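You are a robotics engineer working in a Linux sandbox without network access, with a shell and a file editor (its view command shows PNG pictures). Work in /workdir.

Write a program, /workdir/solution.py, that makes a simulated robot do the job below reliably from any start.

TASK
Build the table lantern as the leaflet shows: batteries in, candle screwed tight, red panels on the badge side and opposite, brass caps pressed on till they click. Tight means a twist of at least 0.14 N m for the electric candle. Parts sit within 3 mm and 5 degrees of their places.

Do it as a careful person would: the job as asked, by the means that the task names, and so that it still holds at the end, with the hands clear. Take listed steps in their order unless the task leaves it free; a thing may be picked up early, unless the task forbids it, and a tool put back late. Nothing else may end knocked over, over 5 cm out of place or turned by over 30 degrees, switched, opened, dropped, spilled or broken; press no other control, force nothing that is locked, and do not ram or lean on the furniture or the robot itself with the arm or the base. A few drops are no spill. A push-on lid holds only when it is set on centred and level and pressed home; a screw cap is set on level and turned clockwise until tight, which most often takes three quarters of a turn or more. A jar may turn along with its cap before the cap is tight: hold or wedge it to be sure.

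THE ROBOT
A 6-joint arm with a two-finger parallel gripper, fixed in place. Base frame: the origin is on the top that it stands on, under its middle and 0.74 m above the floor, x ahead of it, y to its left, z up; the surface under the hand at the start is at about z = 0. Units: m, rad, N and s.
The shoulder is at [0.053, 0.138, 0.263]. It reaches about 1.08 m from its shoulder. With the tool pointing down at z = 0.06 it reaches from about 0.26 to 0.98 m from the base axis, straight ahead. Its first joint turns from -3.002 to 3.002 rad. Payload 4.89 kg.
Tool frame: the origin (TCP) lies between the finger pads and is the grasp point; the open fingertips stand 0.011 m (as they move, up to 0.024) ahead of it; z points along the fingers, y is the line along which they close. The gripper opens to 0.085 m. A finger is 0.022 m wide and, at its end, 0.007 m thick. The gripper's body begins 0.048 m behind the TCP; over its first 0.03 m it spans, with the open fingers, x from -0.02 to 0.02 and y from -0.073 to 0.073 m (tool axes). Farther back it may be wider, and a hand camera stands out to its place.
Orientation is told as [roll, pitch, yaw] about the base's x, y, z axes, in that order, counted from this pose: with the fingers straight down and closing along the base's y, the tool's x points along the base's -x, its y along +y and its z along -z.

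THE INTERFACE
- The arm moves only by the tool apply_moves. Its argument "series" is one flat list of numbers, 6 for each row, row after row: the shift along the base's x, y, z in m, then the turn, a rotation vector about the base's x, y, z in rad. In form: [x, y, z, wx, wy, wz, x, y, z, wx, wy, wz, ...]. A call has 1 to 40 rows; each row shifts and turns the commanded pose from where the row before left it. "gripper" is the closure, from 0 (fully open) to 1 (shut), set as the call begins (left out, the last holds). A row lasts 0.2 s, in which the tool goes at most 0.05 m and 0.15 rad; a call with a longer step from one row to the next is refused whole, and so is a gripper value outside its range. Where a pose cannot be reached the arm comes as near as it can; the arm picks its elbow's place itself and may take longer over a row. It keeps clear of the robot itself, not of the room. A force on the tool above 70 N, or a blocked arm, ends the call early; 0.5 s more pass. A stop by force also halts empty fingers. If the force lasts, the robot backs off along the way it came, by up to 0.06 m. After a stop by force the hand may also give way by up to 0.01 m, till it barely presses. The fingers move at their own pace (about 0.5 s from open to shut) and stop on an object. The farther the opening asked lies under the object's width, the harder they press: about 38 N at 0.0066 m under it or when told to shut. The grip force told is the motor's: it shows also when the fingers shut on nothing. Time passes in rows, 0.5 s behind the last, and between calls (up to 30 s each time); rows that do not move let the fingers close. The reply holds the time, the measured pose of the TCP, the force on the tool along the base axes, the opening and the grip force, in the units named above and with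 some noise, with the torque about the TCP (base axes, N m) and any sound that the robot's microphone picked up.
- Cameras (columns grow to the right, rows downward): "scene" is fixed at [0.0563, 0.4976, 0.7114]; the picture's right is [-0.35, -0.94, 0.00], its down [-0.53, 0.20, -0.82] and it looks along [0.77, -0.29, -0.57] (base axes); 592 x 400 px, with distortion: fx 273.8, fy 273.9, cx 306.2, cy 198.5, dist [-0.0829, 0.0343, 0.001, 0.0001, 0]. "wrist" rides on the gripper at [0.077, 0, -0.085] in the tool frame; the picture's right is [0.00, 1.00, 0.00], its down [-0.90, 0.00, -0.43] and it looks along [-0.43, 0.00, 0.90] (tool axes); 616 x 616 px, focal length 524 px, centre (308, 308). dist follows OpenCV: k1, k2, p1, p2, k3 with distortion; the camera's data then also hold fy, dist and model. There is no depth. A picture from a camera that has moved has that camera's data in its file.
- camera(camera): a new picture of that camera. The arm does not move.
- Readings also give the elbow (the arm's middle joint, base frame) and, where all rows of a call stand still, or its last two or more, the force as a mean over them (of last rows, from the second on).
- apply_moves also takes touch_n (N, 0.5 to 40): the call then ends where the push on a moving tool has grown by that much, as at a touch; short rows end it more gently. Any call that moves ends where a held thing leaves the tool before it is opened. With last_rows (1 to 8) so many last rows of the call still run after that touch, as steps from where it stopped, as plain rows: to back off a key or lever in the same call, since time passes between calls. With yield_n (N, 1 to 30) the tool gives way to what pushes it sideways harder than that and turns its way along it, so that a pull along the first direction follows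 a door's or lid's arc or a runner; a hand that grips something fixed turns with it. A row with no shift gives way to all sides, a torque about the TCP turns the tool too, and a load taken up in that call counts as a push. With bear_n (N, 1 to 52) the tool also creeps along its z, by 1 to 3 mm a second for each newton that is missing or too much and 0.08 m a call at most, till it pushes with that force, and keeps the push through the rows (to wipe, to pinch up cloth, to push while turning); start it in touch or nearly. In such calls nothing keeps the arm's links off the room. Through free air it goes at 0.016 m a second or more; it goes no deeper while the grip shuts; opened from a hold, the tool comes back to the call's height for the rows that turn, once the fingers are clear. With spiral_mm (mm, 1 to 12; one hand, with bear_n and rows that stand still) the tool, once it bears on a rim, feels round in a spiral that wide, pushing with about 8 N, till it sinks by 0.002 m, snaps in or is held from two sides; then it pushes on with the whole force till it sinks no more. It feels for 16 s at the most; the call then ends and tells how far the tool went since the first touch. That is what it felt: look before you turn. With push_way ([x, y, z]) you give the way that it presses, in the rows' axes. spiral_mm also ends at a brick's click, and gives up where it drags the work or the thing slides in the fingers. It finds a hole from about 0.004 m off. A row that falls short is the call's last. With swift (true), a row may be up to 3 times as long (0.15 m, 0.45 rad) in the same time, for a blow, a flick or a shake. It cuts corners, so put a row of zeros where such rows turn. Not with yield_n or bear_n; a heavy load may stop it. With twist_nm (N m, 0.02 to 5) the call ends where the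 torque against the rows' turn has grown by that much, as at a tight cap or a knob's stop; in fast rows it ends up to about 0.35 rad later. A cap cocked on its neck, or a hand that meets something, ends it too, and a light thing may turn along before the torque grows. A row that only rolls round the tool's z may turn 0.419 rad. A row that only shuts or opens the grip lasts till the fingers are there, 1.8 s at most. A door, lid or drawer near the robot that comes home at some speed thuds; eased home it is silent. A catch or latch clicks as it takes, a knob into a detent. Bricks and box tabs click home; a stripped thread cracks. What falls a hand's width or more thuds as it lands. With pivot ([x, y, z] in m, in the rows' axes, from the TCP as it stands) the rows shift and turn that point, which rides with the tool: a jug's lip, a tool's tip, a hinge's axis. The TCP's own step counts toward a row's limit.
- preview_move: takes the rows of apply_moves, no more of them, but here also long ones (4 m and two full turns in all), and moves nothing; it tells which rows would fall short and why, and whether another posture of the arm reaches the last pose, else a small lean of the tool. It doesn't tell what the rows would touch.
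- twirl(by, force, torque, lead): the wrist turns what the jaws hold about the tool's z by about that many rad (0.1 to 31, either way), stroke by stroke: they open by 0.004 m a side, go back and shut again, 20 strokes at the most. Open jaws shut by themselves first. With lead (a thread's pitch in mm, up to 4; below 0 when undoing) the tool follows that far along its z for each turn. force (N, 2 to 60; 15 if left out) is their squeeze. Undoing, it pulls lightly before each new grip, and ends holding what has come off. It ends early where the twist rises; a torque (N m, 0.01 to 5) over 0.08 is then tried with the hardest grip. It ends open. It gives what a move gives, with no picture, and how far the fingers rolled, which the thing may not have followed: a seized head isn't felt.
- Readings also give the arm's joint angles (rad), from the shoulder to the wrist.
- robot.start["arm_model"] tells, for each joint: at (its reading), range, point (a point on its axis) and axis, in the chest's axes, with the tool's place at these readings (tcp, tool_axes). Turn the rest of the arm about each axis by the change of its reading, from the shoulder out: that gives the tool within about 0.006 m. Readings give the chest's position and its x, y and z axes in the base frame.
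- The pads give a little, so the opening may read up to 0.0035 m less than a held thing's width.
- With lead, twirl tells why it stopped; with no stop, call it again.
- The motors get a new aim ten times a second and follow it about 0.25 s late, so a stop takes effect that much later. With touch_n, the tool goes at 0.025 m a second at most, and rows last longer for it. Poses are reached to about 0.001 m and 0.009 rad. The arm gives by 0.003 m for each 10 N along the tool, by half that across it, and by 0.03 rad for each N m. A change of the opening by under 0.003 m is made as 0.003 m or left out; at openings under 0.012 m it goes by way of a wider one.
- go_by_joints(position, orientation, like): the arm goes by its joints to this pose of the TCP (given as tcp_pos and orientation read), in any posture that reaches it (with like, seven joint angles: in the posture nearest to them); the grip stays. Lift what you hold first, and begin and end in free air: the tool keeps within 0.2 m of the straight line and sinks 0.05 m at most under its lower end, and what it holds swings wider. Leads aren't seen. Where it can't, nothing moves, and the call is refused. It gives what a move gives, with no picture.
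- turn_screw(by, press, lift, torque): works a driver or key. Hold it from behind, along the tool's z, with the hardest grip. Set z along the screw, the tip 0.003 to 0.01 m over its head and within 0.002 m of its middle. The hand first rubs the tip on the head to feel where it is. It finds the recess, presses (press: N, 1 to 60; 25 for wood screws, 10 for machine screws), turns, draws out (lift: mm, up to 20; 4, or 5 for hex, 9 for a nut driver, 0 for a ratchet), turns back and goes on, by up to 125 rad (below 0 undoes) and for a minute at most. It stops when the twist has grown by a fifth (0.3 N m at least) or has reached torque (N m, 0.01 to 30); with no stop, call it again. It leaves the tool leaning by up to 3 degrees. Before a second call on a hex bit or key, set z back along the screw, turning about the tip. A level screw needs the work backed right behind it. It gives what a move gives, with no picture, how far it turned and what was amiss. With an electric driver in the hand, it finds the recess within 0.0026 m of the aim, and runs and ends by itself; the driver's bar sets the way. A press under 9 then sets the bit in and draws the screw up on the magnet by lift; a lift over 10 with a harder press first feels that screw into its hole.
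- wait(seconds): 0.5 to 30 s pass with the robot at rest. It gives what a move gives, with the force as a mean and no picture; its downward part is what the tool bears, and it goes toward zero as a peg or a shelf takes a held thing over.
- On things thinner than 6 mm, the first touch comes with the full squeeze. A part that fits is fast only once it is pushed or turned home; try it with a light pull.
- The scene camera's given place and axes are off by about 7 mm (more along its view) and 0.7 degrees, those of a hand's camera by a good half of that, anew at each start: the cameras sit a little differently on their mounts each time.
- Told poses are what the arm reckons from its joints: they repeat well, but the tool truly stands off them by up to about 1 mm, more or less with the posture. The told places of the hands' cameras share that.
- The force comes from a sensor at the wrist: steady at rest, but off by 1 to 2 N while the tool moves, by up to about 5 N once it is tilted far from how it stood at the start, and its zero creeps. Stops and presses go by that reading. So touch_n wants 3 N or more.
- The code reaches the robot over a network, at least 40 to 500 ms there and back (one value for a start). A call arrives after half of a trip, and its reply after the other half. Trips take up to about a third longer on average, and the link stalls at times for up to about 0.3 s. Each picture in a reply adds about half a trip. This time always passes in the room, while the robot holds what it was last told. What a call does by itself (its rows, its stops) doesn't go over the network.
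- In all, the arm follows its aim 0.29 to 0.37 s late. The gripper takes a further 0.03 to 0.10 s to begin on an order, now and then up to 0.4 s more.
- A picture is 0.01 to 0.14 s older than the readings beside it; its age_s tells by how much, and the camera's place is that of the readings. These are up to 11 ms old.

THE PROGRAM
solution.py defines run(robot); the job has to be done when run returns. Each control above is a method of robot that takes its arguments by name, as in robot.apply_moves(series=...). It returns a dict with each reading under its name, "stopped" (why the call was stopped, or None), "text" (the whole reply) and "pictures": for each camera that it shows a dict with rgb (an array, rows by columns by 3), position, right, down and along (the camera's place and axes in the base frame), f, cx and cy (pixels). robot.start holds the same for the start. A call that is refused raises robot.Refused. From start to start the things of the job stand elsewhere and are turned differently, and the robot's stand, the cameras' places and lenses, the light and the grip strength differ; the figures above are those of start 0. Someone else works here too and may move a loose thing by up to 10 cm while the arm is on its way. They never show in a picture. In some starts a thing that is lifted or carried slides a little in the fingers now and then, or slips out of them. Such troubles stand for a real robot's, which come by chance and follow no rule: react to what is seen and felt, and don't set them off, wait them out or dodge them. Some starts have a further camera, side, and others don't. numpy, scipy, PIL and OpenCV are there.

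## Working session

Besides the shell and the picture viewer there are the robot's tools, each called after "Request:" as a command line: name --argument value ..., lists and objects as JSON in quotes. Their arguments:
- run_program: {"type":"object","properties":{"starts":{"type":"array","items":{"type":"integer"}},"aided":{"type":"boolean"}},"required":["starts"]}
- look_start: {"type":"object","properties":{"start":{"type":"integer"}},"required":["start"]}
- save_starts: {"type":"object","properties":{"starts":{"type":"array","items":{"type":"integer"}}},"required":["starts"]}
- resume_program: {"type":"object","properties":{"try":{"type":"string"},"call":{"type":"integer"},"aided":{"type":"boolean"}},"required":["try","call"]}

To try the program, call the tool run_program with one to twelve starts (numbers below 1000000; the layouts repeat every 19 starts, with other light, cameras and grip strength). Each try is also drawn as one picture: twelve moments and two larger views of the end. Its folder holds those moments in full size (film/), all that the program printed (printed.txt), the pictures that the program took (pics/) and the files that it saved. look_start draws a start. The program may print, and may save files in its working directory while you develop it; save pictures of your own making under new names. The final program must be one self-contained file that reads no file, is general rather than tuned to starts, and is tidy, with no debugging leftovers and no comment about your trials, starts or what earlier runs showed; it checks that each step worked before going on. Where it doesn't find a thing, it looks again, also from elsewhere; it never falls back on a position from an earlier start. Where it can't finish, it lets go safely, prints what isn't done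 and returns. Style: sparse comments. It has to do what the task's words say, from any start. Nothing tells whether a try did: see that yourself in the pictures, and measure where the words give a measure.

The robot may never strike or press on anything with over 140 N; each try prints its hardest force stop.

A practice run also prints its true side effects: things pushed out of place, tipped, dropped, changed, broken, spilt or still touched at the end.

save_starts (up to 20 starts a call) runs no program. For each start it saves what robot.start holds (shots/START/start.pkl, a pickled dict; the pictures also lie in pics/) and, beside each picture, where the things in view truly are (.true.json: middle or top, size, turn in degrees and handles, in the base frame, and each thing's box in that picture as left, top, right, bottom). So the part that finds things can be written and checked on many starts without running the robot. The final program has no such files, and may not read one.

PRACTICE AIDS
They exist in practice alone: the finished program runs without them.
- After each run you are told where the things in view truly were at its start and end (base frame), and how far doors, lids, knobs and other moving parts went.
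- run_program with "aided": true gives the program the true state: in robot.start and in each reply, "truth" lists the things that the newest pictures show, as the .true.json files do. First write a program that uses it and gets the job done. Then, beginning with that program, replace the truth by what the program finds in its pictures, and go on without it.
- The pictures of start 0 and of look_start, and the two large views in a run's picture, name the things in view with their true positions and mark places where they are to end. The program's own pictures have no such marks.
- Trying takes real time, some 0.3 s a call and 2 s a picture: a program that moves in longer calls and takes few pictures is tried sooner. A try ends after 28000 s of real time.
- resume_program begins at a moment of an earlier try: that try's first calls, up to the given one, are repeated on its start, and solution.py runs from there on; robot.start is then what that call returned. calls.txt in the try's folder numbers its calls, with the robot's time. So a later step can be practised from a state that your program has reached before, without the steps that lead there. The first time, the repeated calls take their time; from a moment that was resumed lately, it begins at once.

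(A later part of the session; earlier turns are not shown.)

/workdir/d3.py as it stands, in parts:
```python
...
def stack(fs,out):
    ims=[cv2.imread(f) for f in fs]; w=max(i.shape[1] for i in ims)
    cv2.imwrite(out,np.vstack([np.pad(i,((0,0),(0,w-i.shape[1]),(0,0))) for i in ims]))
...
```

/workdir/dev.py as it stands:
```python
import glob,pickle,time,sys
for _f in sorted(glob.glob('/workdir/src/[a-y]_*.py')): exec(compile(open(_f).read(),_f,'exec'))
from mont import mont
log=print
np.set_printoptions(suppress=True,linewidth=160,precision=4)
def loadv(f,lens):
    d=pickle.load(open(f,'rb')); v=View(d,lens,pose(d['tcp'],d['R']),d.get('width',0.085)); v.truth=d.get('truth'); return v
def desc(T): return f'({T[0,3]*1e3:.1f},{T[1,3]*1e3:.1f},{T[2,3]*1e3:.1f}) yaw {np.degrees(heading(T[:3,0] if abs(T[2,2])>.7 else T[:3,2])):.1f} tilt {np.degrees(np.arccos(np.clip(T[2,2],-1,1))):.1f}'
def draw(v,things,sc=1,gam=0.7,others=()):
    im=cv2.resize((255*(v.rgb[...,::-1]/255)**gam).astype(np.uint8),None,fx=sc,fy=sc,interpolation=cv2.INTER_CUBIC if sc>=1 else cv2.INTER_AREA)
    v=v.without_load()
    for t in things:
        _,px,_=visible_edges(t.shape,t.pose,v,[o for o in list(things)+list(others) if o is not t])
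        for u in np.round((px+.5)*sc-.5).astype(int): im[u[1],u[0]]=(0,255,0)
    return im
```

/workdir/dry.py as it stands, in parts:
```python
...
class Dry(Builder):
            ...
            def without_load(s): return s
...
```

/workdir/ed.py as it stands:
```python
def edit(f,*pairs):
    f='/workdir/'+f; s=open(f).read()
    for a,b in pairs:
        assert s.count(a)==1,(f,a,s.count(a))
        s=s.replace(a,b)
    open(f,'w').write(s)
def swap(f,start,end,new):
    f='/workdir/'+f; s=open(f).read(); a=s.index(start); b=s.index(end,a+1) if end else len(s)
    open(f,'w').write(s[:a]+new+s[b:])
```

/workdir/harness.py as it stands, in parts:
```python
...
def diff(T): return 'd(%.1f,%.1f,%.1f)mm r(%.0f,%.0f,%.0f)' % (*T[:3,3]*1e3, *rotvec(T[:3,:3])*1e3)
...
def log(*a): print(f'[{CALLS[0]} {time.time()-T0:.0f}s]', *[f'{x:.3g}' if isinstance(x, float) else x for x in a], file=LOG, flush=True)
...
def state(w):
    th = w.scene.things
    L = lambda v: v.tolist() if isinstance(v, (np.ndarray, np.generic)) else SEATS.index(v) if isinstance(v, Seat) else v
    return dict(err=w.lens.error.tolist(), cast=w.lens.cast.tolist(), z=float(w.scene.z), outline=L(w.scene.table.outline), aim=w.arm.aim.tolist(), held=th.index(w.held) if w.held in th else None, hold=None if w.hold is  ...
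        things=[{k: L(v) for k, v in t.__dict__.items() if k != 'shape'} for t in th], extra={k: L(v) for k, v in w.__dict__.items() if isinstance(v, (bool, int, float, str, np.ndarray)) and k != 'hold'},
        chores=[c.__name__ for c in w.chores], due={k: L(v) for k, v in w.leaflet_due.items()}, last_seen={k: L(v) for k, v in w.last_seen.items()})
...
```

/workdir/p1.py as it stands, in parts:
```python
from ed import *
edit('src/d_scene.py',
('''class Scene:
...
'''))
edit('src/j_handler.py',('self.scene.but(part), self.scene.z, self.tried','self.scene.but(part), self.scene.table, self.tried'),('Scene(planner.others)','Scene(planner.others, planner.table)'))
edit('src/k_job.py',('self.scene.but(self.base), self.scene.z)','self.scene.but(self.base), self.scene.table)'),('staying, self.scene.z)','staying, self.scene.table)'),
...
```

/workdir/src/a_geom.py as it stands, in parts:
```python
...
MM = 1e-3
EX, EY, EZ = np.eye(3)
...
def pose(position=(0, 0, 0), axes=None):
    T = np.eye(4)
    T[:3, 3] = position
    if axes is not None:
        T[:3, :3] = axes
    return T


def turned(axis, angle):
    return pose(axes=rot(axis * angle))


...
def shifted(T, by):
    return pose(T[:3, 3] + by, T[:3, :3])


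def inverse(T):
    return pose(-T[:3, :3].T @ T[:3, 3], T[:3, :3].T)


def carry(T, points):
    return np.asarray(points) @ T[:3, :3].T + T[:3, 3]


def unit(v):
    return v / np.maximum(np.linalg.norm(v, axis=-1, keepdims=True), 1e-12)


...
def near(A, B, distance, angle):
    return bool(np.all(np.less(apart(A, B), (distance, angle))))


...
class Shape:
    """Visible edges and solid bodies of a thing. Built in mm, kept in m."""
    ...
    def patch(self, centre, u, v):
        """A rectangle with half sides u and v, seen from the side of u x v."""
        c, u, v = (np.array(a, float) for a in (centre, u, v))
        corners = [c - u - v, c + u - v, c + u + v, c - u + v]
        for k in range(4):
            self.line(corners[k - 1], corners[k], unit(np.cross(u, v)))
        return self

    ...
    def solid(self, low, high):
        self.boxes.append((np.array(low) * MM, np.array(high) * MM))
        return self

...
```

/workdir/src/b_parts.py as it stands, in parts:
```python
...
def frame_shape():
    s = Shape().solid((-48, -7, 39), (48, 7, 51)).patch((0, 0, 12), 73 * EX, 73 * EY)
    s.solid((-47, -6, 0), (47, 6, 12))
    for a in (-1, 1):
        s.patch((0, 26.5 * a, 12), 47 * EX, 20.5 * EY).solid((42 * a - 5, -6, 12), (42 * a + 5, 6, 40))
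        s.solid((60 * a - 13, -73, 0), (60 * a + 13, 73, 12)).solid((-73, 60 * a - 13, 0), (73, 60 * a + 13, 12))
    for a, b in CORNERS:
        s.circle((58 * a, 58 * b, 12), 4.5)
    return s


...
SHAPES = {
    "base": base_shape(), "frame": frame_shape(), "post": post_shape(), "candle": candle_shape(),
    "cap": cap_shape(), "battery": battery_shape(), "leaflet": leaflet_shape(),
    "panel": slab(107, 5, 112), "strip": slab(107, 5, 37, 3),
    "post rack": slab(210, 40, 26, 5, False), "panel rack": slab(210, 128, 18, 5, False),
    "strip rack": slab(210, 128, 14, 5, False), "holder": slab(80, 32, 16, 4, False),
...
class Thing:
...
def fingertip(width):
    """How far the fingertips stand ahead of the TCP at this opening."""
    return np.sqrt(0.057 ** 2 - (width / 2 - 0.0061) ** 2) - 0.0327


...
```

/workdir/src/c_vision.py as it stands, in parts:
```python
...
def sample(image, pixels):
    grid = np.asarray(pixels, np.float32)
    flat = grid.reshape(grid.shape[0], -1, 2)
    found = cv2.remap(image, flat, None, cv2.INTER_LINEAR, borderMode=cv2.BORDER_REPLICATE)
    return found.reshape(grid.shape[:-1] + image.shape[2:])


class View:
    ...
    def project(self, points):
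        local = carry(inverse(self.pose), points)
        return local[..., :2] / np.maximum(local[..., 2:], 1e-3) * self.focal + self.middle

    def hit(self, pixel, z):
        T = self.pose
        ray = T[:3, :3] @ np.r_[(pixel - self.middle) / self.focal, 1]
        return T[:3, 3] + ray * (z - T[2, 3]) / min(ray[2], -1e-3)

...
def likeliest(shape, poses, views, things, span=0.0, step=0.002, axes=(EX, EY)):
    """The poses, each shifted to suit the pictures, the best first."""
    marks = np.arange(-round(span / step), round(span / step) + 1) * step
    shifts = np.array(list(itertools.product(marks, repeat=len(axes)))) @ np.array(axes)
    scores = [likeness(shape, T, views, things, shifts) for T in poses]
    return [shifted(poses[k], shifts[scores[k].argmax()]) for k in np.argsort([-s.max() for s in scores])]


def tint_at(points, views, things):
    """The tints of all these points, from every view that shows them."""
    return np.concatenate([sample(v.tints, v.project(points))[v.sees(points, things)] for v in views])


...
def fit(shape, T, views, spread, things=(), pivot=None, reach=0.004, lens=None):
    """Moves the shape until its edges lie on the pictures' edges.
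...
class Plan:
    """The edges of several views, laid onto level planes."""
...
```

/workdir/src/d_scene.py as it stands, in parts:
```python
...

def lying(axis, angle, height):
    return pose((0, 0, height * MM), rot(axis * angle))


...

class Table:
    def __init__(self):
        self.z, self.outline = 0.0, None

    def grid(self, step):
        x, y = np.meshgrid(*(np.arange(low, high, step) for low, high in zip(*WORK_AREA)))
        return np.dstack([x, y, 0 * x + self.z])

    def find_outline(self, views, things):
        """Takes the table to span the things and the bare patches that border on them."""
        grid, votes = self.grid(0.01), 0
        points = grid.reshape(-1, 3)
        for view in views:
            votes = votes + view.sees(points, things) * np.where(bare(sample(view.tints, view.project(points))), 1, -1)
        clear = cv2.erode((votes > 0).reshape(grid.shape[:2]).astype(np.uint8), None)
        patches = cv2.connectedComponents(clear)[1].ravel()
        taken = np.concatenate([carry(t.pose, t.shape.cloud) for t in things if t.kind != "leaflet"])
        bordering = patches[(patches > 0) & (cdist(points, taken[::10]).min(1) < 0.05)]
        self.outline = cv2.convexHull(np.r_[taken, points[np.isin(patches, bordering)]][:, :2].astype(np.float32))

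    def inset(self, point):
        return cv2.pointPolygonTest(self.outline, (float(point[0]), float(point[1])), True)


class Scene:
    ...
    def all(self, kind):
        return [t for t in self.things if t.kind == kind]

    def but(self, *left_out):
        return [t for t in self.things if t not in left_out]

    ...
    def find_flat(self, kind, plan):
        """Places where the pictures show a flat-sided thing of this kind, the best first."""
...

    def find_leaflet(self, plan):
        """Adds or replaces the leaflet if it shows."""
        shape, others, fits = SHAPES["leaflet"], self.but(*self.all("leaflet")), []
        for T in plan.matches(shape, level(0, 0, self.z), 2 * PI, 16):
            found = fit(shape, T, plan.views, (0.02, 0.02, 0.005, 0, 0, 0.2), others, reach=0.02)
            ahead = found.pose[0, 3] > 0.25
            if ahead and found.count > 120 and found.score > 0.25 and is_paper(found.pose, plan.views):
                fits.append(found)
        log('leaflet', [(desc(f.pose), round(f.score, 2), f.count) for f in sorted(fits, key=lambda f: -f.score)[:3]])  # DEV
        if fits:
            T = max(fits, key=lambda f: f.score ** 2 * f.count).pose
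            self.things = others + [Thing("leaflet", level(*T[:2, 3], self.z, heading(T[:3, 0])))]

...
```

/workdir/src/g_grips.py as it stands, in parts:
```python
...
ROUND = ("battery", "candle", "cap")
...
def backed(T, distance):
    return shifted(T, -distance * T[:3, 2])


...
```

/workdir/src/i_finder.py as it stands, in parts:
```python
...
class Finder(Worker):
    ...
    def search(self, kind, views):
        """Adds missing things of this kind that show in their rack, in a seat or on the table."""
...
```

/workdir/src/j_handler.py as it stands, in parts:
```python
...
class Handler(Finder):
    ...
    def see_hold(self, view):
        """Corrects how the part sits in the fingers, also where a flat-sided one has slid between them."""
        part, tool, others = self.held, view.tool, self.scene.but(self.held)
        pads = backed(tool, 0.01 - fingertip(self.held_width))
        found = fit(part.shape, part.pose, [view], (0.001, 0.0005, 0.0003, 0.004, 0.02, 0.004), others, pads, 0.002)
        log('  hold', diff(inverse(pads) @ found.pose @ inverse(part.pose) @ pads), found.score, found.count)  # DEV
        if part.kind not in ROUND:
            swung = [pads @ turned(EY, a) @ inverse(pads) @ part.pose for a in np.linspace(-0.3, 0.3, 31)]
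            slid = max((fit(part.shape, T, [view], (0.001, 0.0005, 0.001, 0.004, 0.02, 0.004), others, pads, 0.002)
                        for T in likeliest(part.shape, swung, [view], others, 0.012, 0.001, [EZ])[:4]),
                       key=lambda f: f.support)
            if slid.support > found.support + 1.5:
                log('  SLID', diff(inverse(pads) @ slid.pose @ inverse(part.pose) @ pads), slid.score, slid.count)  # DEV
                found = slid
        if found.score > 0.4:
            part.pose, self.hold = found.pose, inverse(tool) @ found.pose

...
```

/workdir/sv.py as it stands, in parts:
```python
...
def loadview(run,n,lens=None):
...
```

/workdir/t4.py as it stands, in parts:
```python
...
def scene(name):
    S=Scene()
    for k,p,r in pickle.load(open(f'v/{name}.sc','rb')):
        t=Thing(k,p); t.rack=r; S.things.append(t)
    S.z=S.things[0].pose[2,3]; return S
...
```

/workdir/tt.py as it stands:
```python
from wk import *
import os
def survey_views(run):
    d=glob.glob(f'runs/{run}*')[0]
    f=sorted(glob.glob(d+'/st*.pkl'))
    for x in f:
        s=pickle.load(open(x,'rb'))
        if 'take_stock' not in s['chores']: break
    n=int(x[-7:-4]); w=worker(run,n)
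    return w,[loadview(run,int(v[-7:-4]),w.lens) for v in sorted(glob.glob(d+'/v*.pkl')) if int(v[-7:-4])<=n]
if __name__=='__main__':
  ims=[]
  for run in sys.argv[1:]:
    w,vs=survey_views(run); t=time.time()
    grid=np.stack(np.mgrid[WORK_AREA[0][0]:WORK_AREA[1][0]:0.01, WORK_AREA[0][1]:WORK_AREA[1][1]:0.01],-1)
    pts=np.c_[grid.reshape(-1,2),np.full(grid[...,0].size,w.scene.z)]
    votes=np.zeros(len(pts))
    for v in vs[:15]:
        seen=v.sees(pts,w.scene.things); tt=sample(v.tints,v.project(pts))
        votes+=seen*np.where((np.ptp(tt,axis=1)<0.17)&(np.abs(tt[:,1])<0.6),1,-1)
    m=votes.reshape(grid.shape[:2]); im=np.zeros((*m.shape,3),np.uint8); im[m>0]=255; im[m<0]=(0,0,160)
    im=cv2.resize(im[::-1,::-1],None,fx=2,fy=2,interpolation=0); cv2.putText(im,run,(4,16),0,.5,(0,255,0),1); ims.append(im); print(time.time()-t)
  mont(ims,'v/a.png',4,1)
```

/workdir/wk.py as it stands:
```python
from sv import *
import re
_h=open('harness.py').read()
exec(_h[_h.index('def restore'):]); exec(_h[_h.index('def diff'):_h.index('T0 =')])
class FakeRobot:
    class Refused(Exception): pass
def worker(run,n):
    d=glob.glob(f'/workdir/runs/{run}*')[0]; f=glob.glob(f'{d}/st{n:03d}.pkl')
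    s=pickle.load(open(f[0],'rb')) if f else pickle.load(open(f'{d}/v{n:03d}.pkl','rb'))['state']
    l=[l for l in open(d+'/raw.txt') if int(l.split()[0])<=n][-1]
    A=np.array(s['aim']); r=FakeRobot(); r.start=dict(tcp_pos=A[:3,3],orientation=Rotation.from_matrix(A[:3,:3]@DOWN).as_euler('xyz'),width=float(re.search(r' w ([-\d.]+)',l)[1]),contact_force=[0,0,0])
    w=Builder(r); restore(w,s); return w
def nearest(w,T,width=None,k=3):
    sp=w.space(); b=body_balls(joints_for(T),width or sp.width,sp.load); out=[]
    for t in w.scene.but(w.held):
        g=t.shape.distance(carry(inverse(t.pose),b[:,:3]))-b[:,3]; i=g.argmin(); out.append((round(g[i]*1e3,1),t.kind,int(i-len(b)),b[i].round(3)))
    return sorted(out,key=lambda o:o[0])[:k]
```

View /workdir/v/a.png

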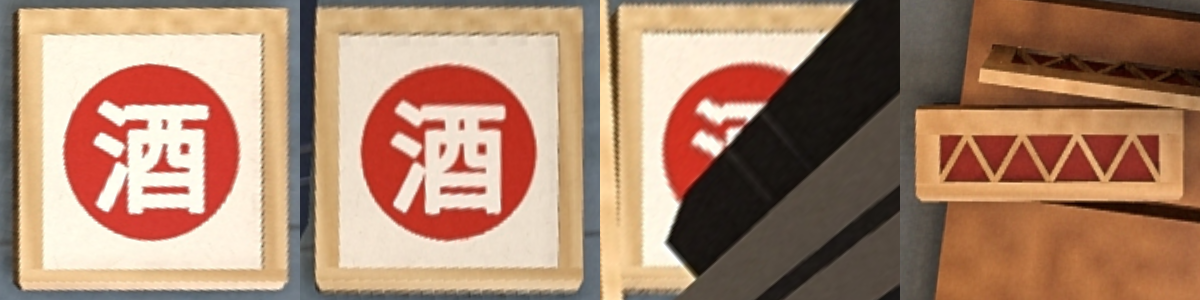

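```bash
cd /workdir && grep -h "TRUE" runs/02[4-9]*/log.txt runs/03*/log.txt | awk '{$1="";$2="";print}' | cut -c1-50 | tr '\n' ';' | cut -c1-1500; cat > t43.py <<'E'
from tt import *
def test(run,n):
    v=loadview(run,n); part=v.held; tool=v.tool; others=[t for t in v.things if t is not part]; view=v.without_load()
    pads = backed(tool, 0.01 - fingertip(v.state['extra']['held_width']))
    found = fit(part.shape, part.pose, [view], (0.001, 0.0005, 0.0003, 0.004, 0.02, 0.004), others, pads, 0.002)
    swung = [pads @ turned(EY, a) @ inverse(pads) @ part.pose for a in np.linspace(-0.3, 0.3, 31)]
    fs=[fit(part.shape, T, [view], (0.001, 0.0005, 0.001, 0.004, 0.02, 0.004), others, pads, 0.002) for T in likeliest(part.shape, swung, [view], others, 0.024, 0.001, [EZ])[:4]]
    for f in [found]+fs: print(diff(inverse(pads) @ f.pose @ inverse(part.pose) @ pads),round(f.score,2),f.count,round(f.support,1))
print()
test('033_start76',139); test('033_start76',142)
E
python3 t43.py; python3 sv.py 033_start76 139:170,200,280 119:170,200,280 -o
```

```text
  TRUE [ -0.1 -0.1 -11.6] tilt 0;  TRUE [-0.3 -1.5 -2.4] tilt 0;  TRUE [ -0.6 0.3 -10.2] tilt 0;  TRUE [-0.6 0.2 -2.4] tilt 0;  TRUE [ 0.6 -2. -3.2] tilt 2;  TRUE [-0.9 0.2 -3.6] tilt 1;  TRUE [ -0. -0.8 -14.4] tilt 0;  TRUE [ -0.4 0.8 -15.1] tilt 0;  TRUE [ 0.9 0.7 -14.5] tilt 1;  TRUE [151.8 126.2 -82.6] tilt 90;  TRUE [234.8 215.6 -81.3] tilt 90;  TRUE [177.2 193.8 -77.6] tilt 90;  TRUE [117. 325.3 -12.9] tilt 90;  TRUE [145.1 267.6 57.7] tilt 0;  TRUE [117.5 324.7 -12.4] tilt 90;  TRUE [-253.6 26. 40.4] tilt 0;

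d(-0.8,-0.6,-0.0)mm r(1,-9,-0) 0.55 132 2.9
d(-0.7,-0.7,22.3)mm r(2,-8,-1) 0.63 137 3.9
d(-0.3,-0.7,21.5)mm r(1,-16,-0) 0.64 137 3.9
d(-1.0,-0.6,15.3)mm r(2,4,-0) 0.67 138 4.3
d(-0.4,-0.7,21.3)mm r(1,-24,-0) 0.63 137 3.9
d(-0.5,-0.1,-0.1)mm r(-1,-7,-0) 0.56 132 3.0
d(-0.2,-0.1,14.8)mm r(-1,-5,0) 0.7 135 4.7
d(-0.5,-0.1,15.3)mm r(-0,1,-0) 0.69 137 4.5
d(-0.6,-0.1,15.5)mm r(-0,5,-0) 0.68 137 4.4
d(0.1,-0.1,14.2)mm r(-1,-11,-0) 0.7 135 4.7
```

View /workdir/v/a.png

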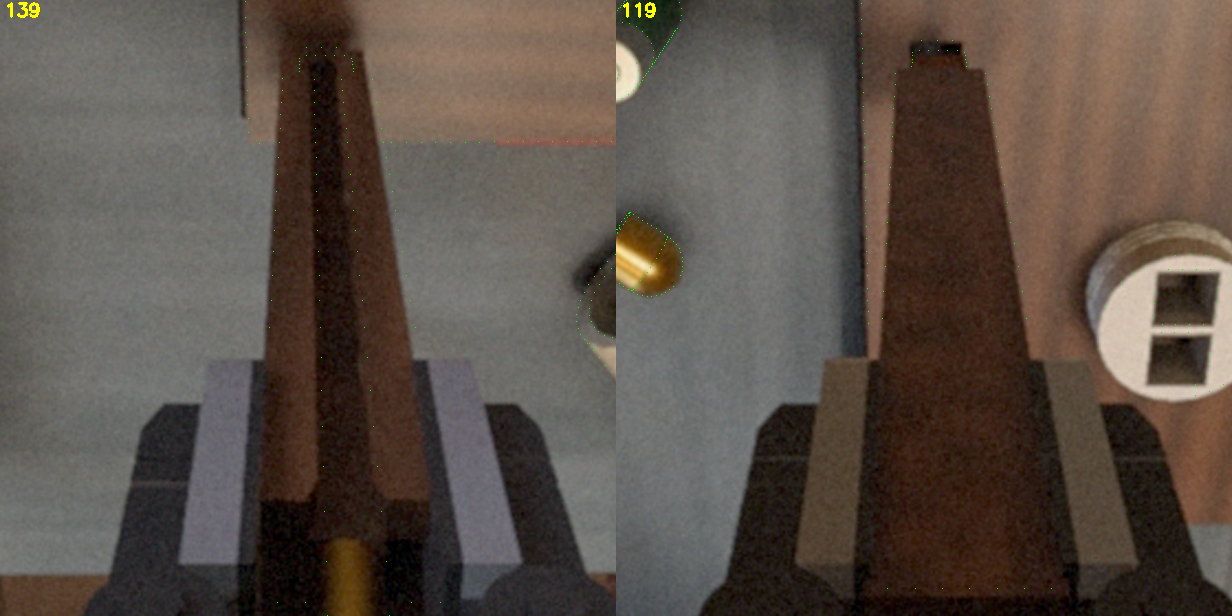

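```bash
cd /workdir && cat > t43.py <<'E'
from tt import *
def test(v):
    part=v.held; tool=v.tool; others=[t for t in v.things if t is not part]; view=v.without_load()
    pads = backed(tool, 0.01 - fingertip(v.state['extra']['held_width']))
    found = fit(part.shape, part.pose, [view], (0.001, 0.0005, 0.0003, 0.004, 0.02, 0.004), others, pads, 0.002)
    swung = [shifted(pads @ turned(EY, a) @ inverse(pads) @ part.pose,-.008*EZ) for a in np.linspace(-0.3, 0.3, 31)]
    fs=[fit(part.shape, T, [view], (0.001, 0.0005, 0.001, 0.004, 0.02, 0.004), others, pads, 0.002) for T in likeliest(part.shape, swung, [view], others, 0.012, 0.001, [EZ])[:4]]
    return found,max(fs,key=lambda f:f.support)
out=[]
for d in sorted(glob.glob('runs/026*')+glob.glob('runs/030*')+glob.glob('runs/033_start76')):
    for l in open(d+'/log.txt'):
        if ' hold ' in l:
            n=int(l.split()[0][1:]); v=loadview(d[5:],n)
            if v.held.kind in ROUND: continue
            a,b=test(v); ca,cb=(Thing(v.held.kind,f.pose).centre for f in (a,b))
            c=[t['centre'] for t in (v.truth or []) if v.held.kind in t['name'] and 'rack' not in t['name']]
            tr=min(c,key=lambda c:np.linalg.norm(c-ca)) if c else ca*np.nan
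            out.append((round(b.support-a.support,2),d[5:],n,v.held.kind,round(a.score,2),((cb-ca)*1e3).round(1),((tr-ca)*1e3).round(1)))
print(len(out))
for o in sorted(out,key=lambda o:-o[0])[:16]: print(*o)
E
OMP_NUM_THREADS=1 python3 t43.py
```

```text
95
2.07 030_start68 259 panel 0.6 [ -0.4   0.  -10.7] [ -1.1   0.4 -10.2]
1.89 026_start51 143 post 0.54 [ -0.1  -0.1 -12.1] [ -0.2  -0.5 -11.7]
1.67 033_start76 142 post 0.56 [ -0.3   0.3 -14.8] [ -0.9   1.4 -15.2]
1.55 033_start76 146 post 0.54 [  0.1  -0.  -15.2] [  0.1   1.3 -14.5]
1.46 033_start76 139 post 0.55 [ -0.2   0.2 -14.3] [ -0.3   0.5 -14.4]
1.17 026_start51 184 post 0.61 [ 0.5 -0.4 -3.4] [-0.7 -1.1 -2.3]
0.83 030_start73 185 post 0.66 [ 0.6 -1.3  0.5] [ 0.5 -0.8  0.1]
0.81 030_start68 173 post 0.53 [-0.2  0.7 -1.4] [-0.3  0.5 -1.5]
0.58 030_start68 350 strip 0.7 [-1.2  3.6 -6.5] [-0.8 -1.1  0.3]
0.55 026_start48 242 panel 0.74 [ 0.1 -1.1  1.7] [ 0.5 -0.7  0.1]
0.52 030_start68 261 panel 0.74 [-0.3 -0.1 -3. ] [-0.7  0.2 -2.4]
0.5 030_start66 162 post 0.71 [ 0.3  0.6 -1.2] [ 0.8 -0.3 -0.3]
0.46 026_start48 298 strip 0.86 [-0.4  0.1  2.2] [-0.2  0.6  0.1]
0.38 026_start52 310 strip 0.75 [0.4 0.2 2.6] [ 0.7 -0.3 -0.1]
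0.38 030_start73 270 panel 0.68 [0.4 0.3 2.9] [0.2 0.3 0.4]
0.34 026_start48 269 strip 0.78 [-0.  -0.4  1.1] [ 0.2  0.7 -0. ]
```

```bash
cd /workdir && cat > t44.py <<'E'
from tt import *
g=lambda xs,ys,zs: np.array(list(itertools.product(xs,ys,zs)))*MM
cls={'post':('post',g([-10.2],[-5,0,5],range(40,160,20)),-EX),'post2':('post',g([-5,0,5],[-10.2],range(40,160,20)),-EY),'pin':('post',g([0],[0],[180,186]),None),'base':('base',g([-40,40],[-40,0,40],[36.2]),EZ),'frame':('frame',g([-60,60],[-40,0,40],[13.2]),EZ),
'rack':('strip rack',g([-55,0,55],[-40,0,40],[15.2]),EZ),'border':('panel',g([-49,49],[-3.6],[40,60,80]),-EY),'paper':('panel',g([-35,35],[-3.6],[85,92]),-EY),'blue':('panel',g([-30,0,30],[-3.6],[28,40,55]),-EY),'red':('panel',g([-29,29],[-3.6],[52,58]),-EY),'sred':('strip',g([-22,0,22],[-3.6],[22]),-EY)}
R=collections.defaultdict(list)
for run in '025_start38 025_start39 025_start40 025_start43 025_start45 026_start48 026_start50 026_start51 030_start63 030_start66 030_start68 030_start73 030_start74'.split():
    w,vs=survey_views(run)
    for name,(kind,P,n) in cls.items():
        for t in w.scene.all(kind):
            if name=='blue' and t.red or name=='red' and not t.red: continue
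            for v in vs:
                if n is None or unit(carry(inverse(t.pose),v.pose[:3,3])-P.mean(0))@n>.4: R[name]+=list(tint_at(carry(t.pose,P),[v],w.scene.but(t)))
for k,t in R.items():
    t=np.array(t); print(k,len(t),*[n+str(np.percentile(x,[5,50,95]).round(2)) for n,x in (('r-g',t[:,0]-t[:,1]),('g-b',t[:,1]-t[:,2]),('g',t[:,1]))])
w=worker('033_start101',149); vs=[loadview('033_start101',n,w.lens) for n in (145,147,149)]
T=w.scene.find_flat('panel',Plan(vs,(.6,-.95),(.9,-.7)))[0].pose; v=vs[1]; s=np.sign(carry(inverse(T),v.pose[:3,3])[1])
x,z=np.meshgrid(-s*np.linspace(-.024,.024,120),np.linspace(.080,.032,120)); t=sample(v.tints,v.project(carry(T,np.stack([x,0*x+.001*s,z],-1))))
m=cv2.resize((t[...,0]-t[...,1]<.7).astype(np.float32),(12,12),interpolation=cv2.INTER_AREA)
for r in m: print(''.join('#' if a>.5 else '.' for a in r))
E
python3 t44.py
```

```text
post 270 r-g[0.42 0.53 0.61] g-b[0.19 0.29 0.48] g[-1.57 -1.19 -0.9 ]
post2 231 r-g[0.44 0.55 0.68] g-b[0.18 0.37 0.63] g[-1.73 -1.49 -1.  ]
pin 357 r-g[0.14 0.42 0.61] g-b[0.39 1.05 1.47] g[-1.07 -0.38  0.51]
base 729 r-g[0.22 0.36 0.53] g-b[0.09 0.24 0.39] g[-0.98 -0.33  0.01]
frame 367 r-g[0.25 0.4  0.53] g-b[0.17 0.26 0.4 ] g[-1.02 -0.6  -0.14]
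rack 263 r-g[0.41 0.47 0.51] g-b[0.4  0.5  0.58] g[-0.38 -0.22 -0.03]
border 436 r-g[0.33 0.39 0.46] g-b[0.47 0.58 0.68] g[-0.53 -0.28 -0.03]
paper 294 r-g[0.17 0.19 0.23] g-b[0.16 0.23 0.34] g[-0.09  0.11  0.27]
blue 425 r-g[-0.29 -0.14 -0.02] g-b[-0.41 -0.27 -0.1 ] g[-1.67 -1.07 -0.42]
red 87 r-g[1.51 1.58 1.67] g-b[0.31 0.38 0.48] g[-1.73 -1.54 -1.42]
sred 327 r-g[0.71 1.17 1.33] g-b[0.32 0.46 0.64] g[-2.1  -1.79 -1.13]
............
.##########.
.###########
..#.######..
.#.########.
###########.
..#########.
..####.####.
..#########.
.##########.
.##########.
##.########.
```

```bash
cd /workdir && sed -i 's/t\[...,1\]<.7/t[...,1]<.42/; s/^for run in .*/for run in []:/' t44.py && python3 t44.py
```

```text
............
.#..........
.##########.
.....####...
....#######.
.##########.
..#.#######.
..####..###.
..#########.
.##########.
.#..#######.
.#..#######.
```

```bash
cd /workdir && cat > p2.py <<'E'
from ed import *
edit('src/d_scene.py',
('''def lying(axis''','''def reddish(t):
    return t[..., 0] - t[..., 1] > 0.85


def bluish(t):
    return t[..., 2] - t[..., 0] > 0.2


def walnut(t):
    return (t[..., 0] - t[..., 1] > np.maximum(t[..., 1] - t[..., 2] + 0.04, 0.24)) & (t[..., 1] < 0.1) & ~reddish(t)


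def lying(axis'''),
('''

class Table:''','''
GLYPH = (".#..........", ".##########.", ".....####...", "....#######.", ".##########.", "..#.#######.",
         "..####..###.", "..#########.", ".##########.", ".#..#######.", ".#..#######.")


def marking(cue, xs, ys, zs, shows):
    """A colour, a grid of a part's points given in mm, and weights that count for or against the colour there."""
    points = np.array(list(itertools.product(xs, ys, zs)), float)
    coloured = np.array([shows(*point) for point in points])
    return cue, points * MM, np.where(coloured, 1 / coloured.sum(), -1 / np.sum(~coloured))


def in_disc(x, _, z):
    row, column = int((76 - z) // 4), int((x + 24) // 4)
    return np.hypot(x, z - 56) < 35 and not (0 <= row < 11 and 0 <= column < 12 and GLYPH[row][column] == "#")


def in_lattice(x, _, z):
    return abs(x) < 44 and 7.5 < z < 26 and abs(z - 26 + 18.5 * abs(x % 22 - 11) / 11) > 3


# for each kind, the markings of each of its sorts; a search starts from the first marking
MARKINGS = {
    "panel": [[marking(reddish, range(-38, 39, 4), [-1], range(18, 95, 4), in_disc)],
              [marking(bluish, range(-48, 49, 8), [-1], range(4, 90, 8), lambda x, _, z: abs(x) < 44 and 9 < z < 66)]],
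    "strip": [[marking(reddish, np.arange(-18, 19) * 2.75, [-1.5], (3, 10, 14.5, 19, 23.5, 31), in_lattice)]],
    "post": [[marking(brassy, (-7, 0, 7), (-7, 0, 7), range(163, 204, 5), lambda x, y, z: x == y == 0 and 171 < z < 194),
              marking(walnut, (-16, -5, 5, 16), (-16, -5, 5, 16), range(11, 170, 22), lambda x, y, _: np.hypot(x, y) < 9)]],
    "frame": [[marking(walnut, range(-80, 81, 20), range(-80, 81, 20), [6],
                       lambda x, y, _: max(abs(x), abs(y)) == 60 or (y == 0 and abs(x) < 60))]],
}


def breed_poses(shape, markings, views, masks, table):
    """Poses of any attitude that suit a part's colours and edges, bred from random ones. The best come first."""
    chance, seeds = np.random.default_rng(len(views)), []
    maps = [[np.float32(cue(view.tints) & mask) for cue, _, _ in markings] for view, mask in zip(views, masks)]
    for view, (first, *_) in zip(views, maps):
        _, labels, stats, _ = cv2.connectedComponentsWithStats(np.uint8(first))
        pixels = np.argwhere(first * stats[labels, cv2.CC_STAT_AREA] > 20)
        if len(pixels):
            odds = stats[labels[tuple(pixels.T)], cv2.CC_STAT_AREA] ** -0.7
            seeds += [view.hit(pixel[::-1], table.z + min(chance.exponential(0.045), 0.25))
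                      for pixel in chance.choice(pixels, 800, p=odds / odds.sum())]
    seeds = np.repeat([spot for spot in seeds if table.inset(spot) > -0.06], 6, axis=0)
    if not len(seeds):
        return []
    anchors, edges = markings[0][1][markings[0][2] > 0], shape.edges[::len(shape.edges) // 70]

    def merit(axes, origins, blurred):
        total = 0
        for view, images in zip(views, blurred):
            C = view.pose
            A, o = np.float32(C[:3, :3].T @ axes), np.float32((origins - C[:3, 3]) @ C[:3, :3])[..., None]

            def project(points):
                local = (A.reshape(-1, 3) @ np.float32(points.T)).reshape(len(A), 3, -1) + o
                scale = np.float32(view.focal) / np.maximum(local[:, 2], 0.01)
                return np.dstack([local[:, k] * scale + np.float32(view.middle[k]) for k in (0, 1)])

            colour = sum(sample(image, project(points)) @ weights for image, (_, points, weights) in zip(images, markings))
            at = project(edges[:, 0])
            u, v = np.moveaxis(project(edges[:, 0] + 0.002 * edges[:, 1]) - at, -1, 0)
            a, b = np.moveaxis(sample(view.field, at), -1, 0)
            inside = np.all(np.abs(at - view.middle) < view.size / 2, axis=-1)
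            total = total + colour + np.mean(inside * (a * (v * v - u * u) - 2 * b * u * v) / (u * u + v * v + 0.1), axis=1)
        return total

    axes = Rotation.from_quat(chance.normal(size=(len(seeds), 4))).as_matrix()
    origins = seeds - np.einsum("nij,nj->ni", axes, chance.choice(anchors, len(seeds)))
    for count, size in ((400, 1), (200, 0.6), (80, 0.35), (40, 0.2), (20, 0.1)):
        blurred = [[cv2.GaussianBlur(image, (0, 0), 7 * size) * mask for image in row] for row, mask in zip(maps, masks)]
        scores = np.concatenate([merit(axes[k:k + 5000], origins[k:k + 5000], blurred) for k in range(0, len(axes), 5000)])
        axes, origins, scores = (a[np.argsort(-scores)[:count]] for a in (axes, origins, scores))
        for _ in range(int(2000 / np.sqrt(count))):
            step = size * chance.normal(size=(2, len(axes), 3)) * chance.uniform(size=(2, len(axes), 3))
            new_axes = axes @ Rotation.from_rotvec(0.4 * step[0]).as_matrix()
            new_origins = origins + 0.015 * step[1] + np.einsum("nij,nj->ni", axes - new_axes, chance.choice(anchors, len(axes)))
            new_scores = merit(new_axes, new_origins, blurred)
            won = new_scores > scores
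            axes[won], origins[won], scores[won] = new_axes[won], new_origins[won], new_scores[won]
    return [(scores[k], pose(origins[k], axes[k])) for k in np.argsort(-scores)]


class Table:'''),
('''    def find_leaflet(''','''    def find_astray(self, kind, views):
        """Places where the pictures show a fallen flat-sided part, however it lies, the best first."""
        shape, masks, fits = SHAPES[kind], [], []
        for view in views:
            mask = np.pad(np.ones(view.size[::-1] - 2, np.uint8), 1)
            for thing in self.all(kind):
                pixels = view.project(carry(thing.pose, thing.shape.cloud))
                if np.abs(pixels).max() < 5000:
                    cv2.fillConvexPoly(mask, cv2.convexHull(np.int32(pixels)), 0)
            masks.append(mask > 0)
        for markings in MARKINGS[kind]:
            poses = []
            for merit, T in breed_poses(shape, markings, views, masks, self.table):
                if len(poses) < 4 and not any(near(T, P, 0.004, 0.08) for P in poses):
                    poses.append(T)
                    fits.append(fit(shape, T, views, (0.004,) * 3 + (0.05,) * 3, self.things))
                    fits[-1].merit = merit
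        return sorted((f for f in fits if f.count > 60), key=lambda f: -f.merit)

    def find_leaflet('''))
edit('src/j_handler.py',('''            swung = [pads @ turned(EY, a) @ inverse(pads) @ part.pose for a in np.linspace(-0.3, 0.3, 31)]''','''            swung = [shifted(pads @ turned(EY, a) @ inverse(pads) @ part.pose, -0.008 * EZ) for a in np.linspace(-0.3, 0.3, 31)]'''),('found.support + 1.5','found.support + 0.75'))
edit('src/b_parts.py',('''    s = Shape().solid((-48, -7, 39), (48, 7, 51)).patch((0, 0, 12), 73 * EX, 73 * EY)
    s.solid((-47, -6, 0), (47, 6, 12))
    for a in (-1, 1):
        s.patch((0, 26.5 * a, 12), 47 * EX, 20.5 * EY).solid(''','''    s = Shape().solid((-48, -7, 39), (48, 7, 51)).solid((-47, -6, 0), (47, 6, 12))
    s.patch((0, 0, 12), 73 * EX, 73 * EY).patch((0, 0, 0), 73 * EY, 73 * EX)
    for a in (-1, 1):
        s.patch((0, 26.5 * a, 12), 47 * EX, 20.5 * EY).patch((0, 26.5 * a, 0), 20.5 * EY, 47 * EX)
        s.solid('''))
E
python3 p2.py; cat > t45.py <<'E'
from tt import *
cases=[('030_start66','post',[201,203,205]),('030_start73','strip',[309,311,313]),('032','panel',[231,233])]
for d in sorted(glob.glob('runs/033*')):
    for l in open(d+'/log.txt'):
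        m=re.search(r'DROP (\w+) (\[.*?\])',l)
        if m: cases.append((d[5:],m[1],eval(m[2])))
def case(run,kind,ns):
    w=worker(run,ns[-1]); vs=[loadview(run,n,w.lens) for n in ns]
    tr={tuple(t['centre']):t for v in vs for t in v.truth if kind in t['name'] and 'rack' not in t['name']}
    tr=[t for c,t in tr.items() if all(np.linalg.norm(o.centre-c)>.015 for o in w.scene.all(kind))]
    return w,vs,tr
if __name__=='__main__':
  for k,(run,kind,ns) in enumerate(cases):
    if sys.argv[1:] and kind not in sys.argv and str(k) not in sys.argv: continue
    w,vs,tr=case(run,kind,ns); t=time.time(); fs=w.scene.find_astray(kind,vs)
    print(k,run[-3:],kind,f'{time.time()-t:.0f}s',len(tr),*['| m%.2f s%.2f n%d e%.0f'%(f.merit/len(vs),f.score,f.count,min([np.linalg.norm(Thing(kind,f.pose).centre-t['centre']) for t in tr],default=9)*1e3) for f in fs[:4]],flush=True)
E
export OMP_NUM_THREADS=1; (python3 t45.py panel > o1.txt 2>&1 &  python3 t45.py post strip frame > o2.txt 2>&1; wait); cat o1.txt o2.txt
```

```text
2 032 panel 6s 1 | m1.26 s0.72 n292 e1 | m1.20 s0.72 n292 e1 | m0.50 s0.48 n247 e11 | m0.46 s0.25 n119 e98
3 101 panel 9s 1 | m1.05 s0.78 n347 e0 | m0.97 s0.78 n347 e0 | m0.96 s0.78 n347 e0 | m0.68 s0.78 n347 e0
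4 101 panel 9s 3 | m1.14 s0.79 n268 e2 | m1.08 s0.75 n413 e0 | m1.06 s0.75 n413 e0
8 103 panel 7s 1 | m1.02 s0.73 n297 e1 | m0.95 s0.73 n297 e1 | m0.52 s0.32 n127 e63 | m0.50 s0.31 n208 e70
9 103 panel 10s 2 | m1.03 s0.60 n381 e1 | m0.98 s0.60 n381 e1 | m0.65 s0.19 n489 e175 | m0.63 s0.23 n235 e55
10 103 panel 7s 3 | m1.47 s0.58 n383 e2 | m1.13 s0.75 n286 e2 | m1.09 s0.75 n286 e2
13 106 panel 7s 1 | m1.11 s0.73 n243 e2 | m1.08 s0.56 n236 e5 | m1.07 s0.73 n243 e2 | m0.46 s0.43 n85 e205
14 106 panel 7s 2 | m1.27 s0.71 n336 e2 | m1.23 s0.66 n349 e1 | m1.22 s0.66 n349 e1 | m1.19 s0.56 n338 e4
15 106 panel 7s 3 | m1.16 s0.74 n337 e1 | m1.10 s0.74 n337 e1 | m0.64 s0.76 n269 e1 | m0.64 s0.76 n269 e1
19 108 panel 7s 1 | m1.28 s0.69 n302 e1 | m1.27 s0.69 n302 e1 | m0.52 s0.39 n239 e111 | m0.52 s0.43 n231 e107
20 108 panel 7s 2 | m0.90 s0.27 n293 e27 | m0.88 s0.28 n296 e18 | m0.88 s0.28 n284 e31 | m0.88 s0.28 n290 e19
21 108 panel 7s 3 | m1.56 s0.75 n422 e2 | m1.55 s0.75 n422 e2 | m1.21 s0.74 n221 e0
29 111 panel 7s 1 | m1.29 s0.75 n273 e1 | m1.26 s0.75 n273 e1 | m0.40 s0.28 n94 e119 | m0.40 s0.43 n161 e127
30 111 panel 6s 2 | m1.47 s0.80 n244 e1 | m1.46 s0.80 n244 e1 | m0.60 s0.79 n244 e4 | m0.60 s0.57 n191 e7
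31 111 panel 6s 3 | m0.62 s0.34 n293 e128 | m0.60 s0.27 n266 e129 | m0.58 s0.23 n277 e132 | m0.58 s0.23 n271 e117
0 t66 post 4s 1 | m1.36 s0.76 n385 e1 | m1.36 s0.45 n402 e1 | m1.35 s0.73 n283 e1 | m1.35 s0.79 n445 e1
1 t73 strip 3s 1 | m1.42 s0.78 n274 e1 | m1.42 s0.78 n273 e1 | m1.40 s0.78 n275 e1
5 101 strip 3s 1 | m0.51 s0.25 n297 e914 | m0.50 s0.22 n297 e918 | m0.46 s0.15 n297 e937 | m0.45 s0.22 n247 e854
6 101 strip 4s 2 | m1.33 s0.78 n356 e1 | m1.31 s0.65 n352 e3
7 101 frame 4s 1 | m0.56 s0.65 n102 e251 | m0.56 s0.14 n260 e194
11 103 strip 3s 1 | m0.47 s0.39 n90 e961 | m0.47 s0.55 n180 e987 | m0.47 s0.33 n65 e985 | m0.46 s0.33 n120 e960
12 103 frame 3s 1 | m1.43 s0.62 n730 e3 | m1.42 s0.62 n730 e3
16 106 strip 3s 1 | m1.06 s0.71 n326 e1 | m1.02 s0.71 n325 e1 | m1.01 s0.71 n324 e2 | m0.97 s0.71 n324 e2
17 106 strip 4s 2 | m0.94 s0.68 n332 e1 | m0.88 s0.74 n253 e1 | m0.87 s0.65 n244 e2 | m0.82 s0.74 n253 e1
18 106 frame 3s 1 | m1.46 s0.75 n735 e1 | m1.43 s0.75 n735 e1
22 108 strip 3s 1 | m1.11 s0.59 n370 e2 | m1.07 s0.66 n375 e2 | m1.07 s0.59 n371 e2 | m1.05 s0.66 n375 e2
23 108 strip 3s 2 | m1.51 s0.72 n312 e2 | m1.50 s0.72 n312 e2 | m1.49 s0.72 n312 e2
24 108 strip 4s 3 | m1.15 s0.68 n223 e2 | m1.15 s0.68 n222 e2 | m1.13 s0.68 n223 e2 | m1.13 s0.69 n220 e2
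25 108 frame 3s 1 | m0.60 s0.27 n81 e133 | m0.59 s0.29 n82 e132 | m0.58 s0.27 n89 e135 | m0.57 s0.24 n121 e121
26 111 post 4s 1 | m0.81 s0.21 n96 e334 | m0.80 s0.16 n102 e338 | m0.72 s0.18 n102 e335
27 111 post 4s 2 | m1.53 s0.69 n321 e2 | m1.52 s0.68 n322 e2 | m1.48 s0.74 n422 e2 | m1.46 s0.74 n440 e2
28 111 post 4s 3 | m1.78 s0.42 n373 e3 | m1.78 s0.43 n375 e3 | m1.77 s0.72 n271 e1 | m1.74 s0.32 n479 e3
32 111 strip 3s 1 | m1.44 s0.67 n426 e0 | m1.44 s0.67 n426 e0 | m1.39 s0.67 n426 e1
33 111 strip 3s 2 | m1.13 s0.52 n444 e1 | m1.12 s0.53 n441 e1 | m1.12 s0.49 n487 e0 | m1.11 s0.49 n488 e0
34 111 frame 3s 1 | m1.54 s0.79 n756 e1 | m1.53 s0.79 n756 e1 | m1.44 s0.70 n705 e38
```

```bash
cd /workdir && python3 sv.py 033_start108 134 136 138 209 211 213 033_start101/190 192 194 033_start111/85 87 89
```

```text
(no output)
```

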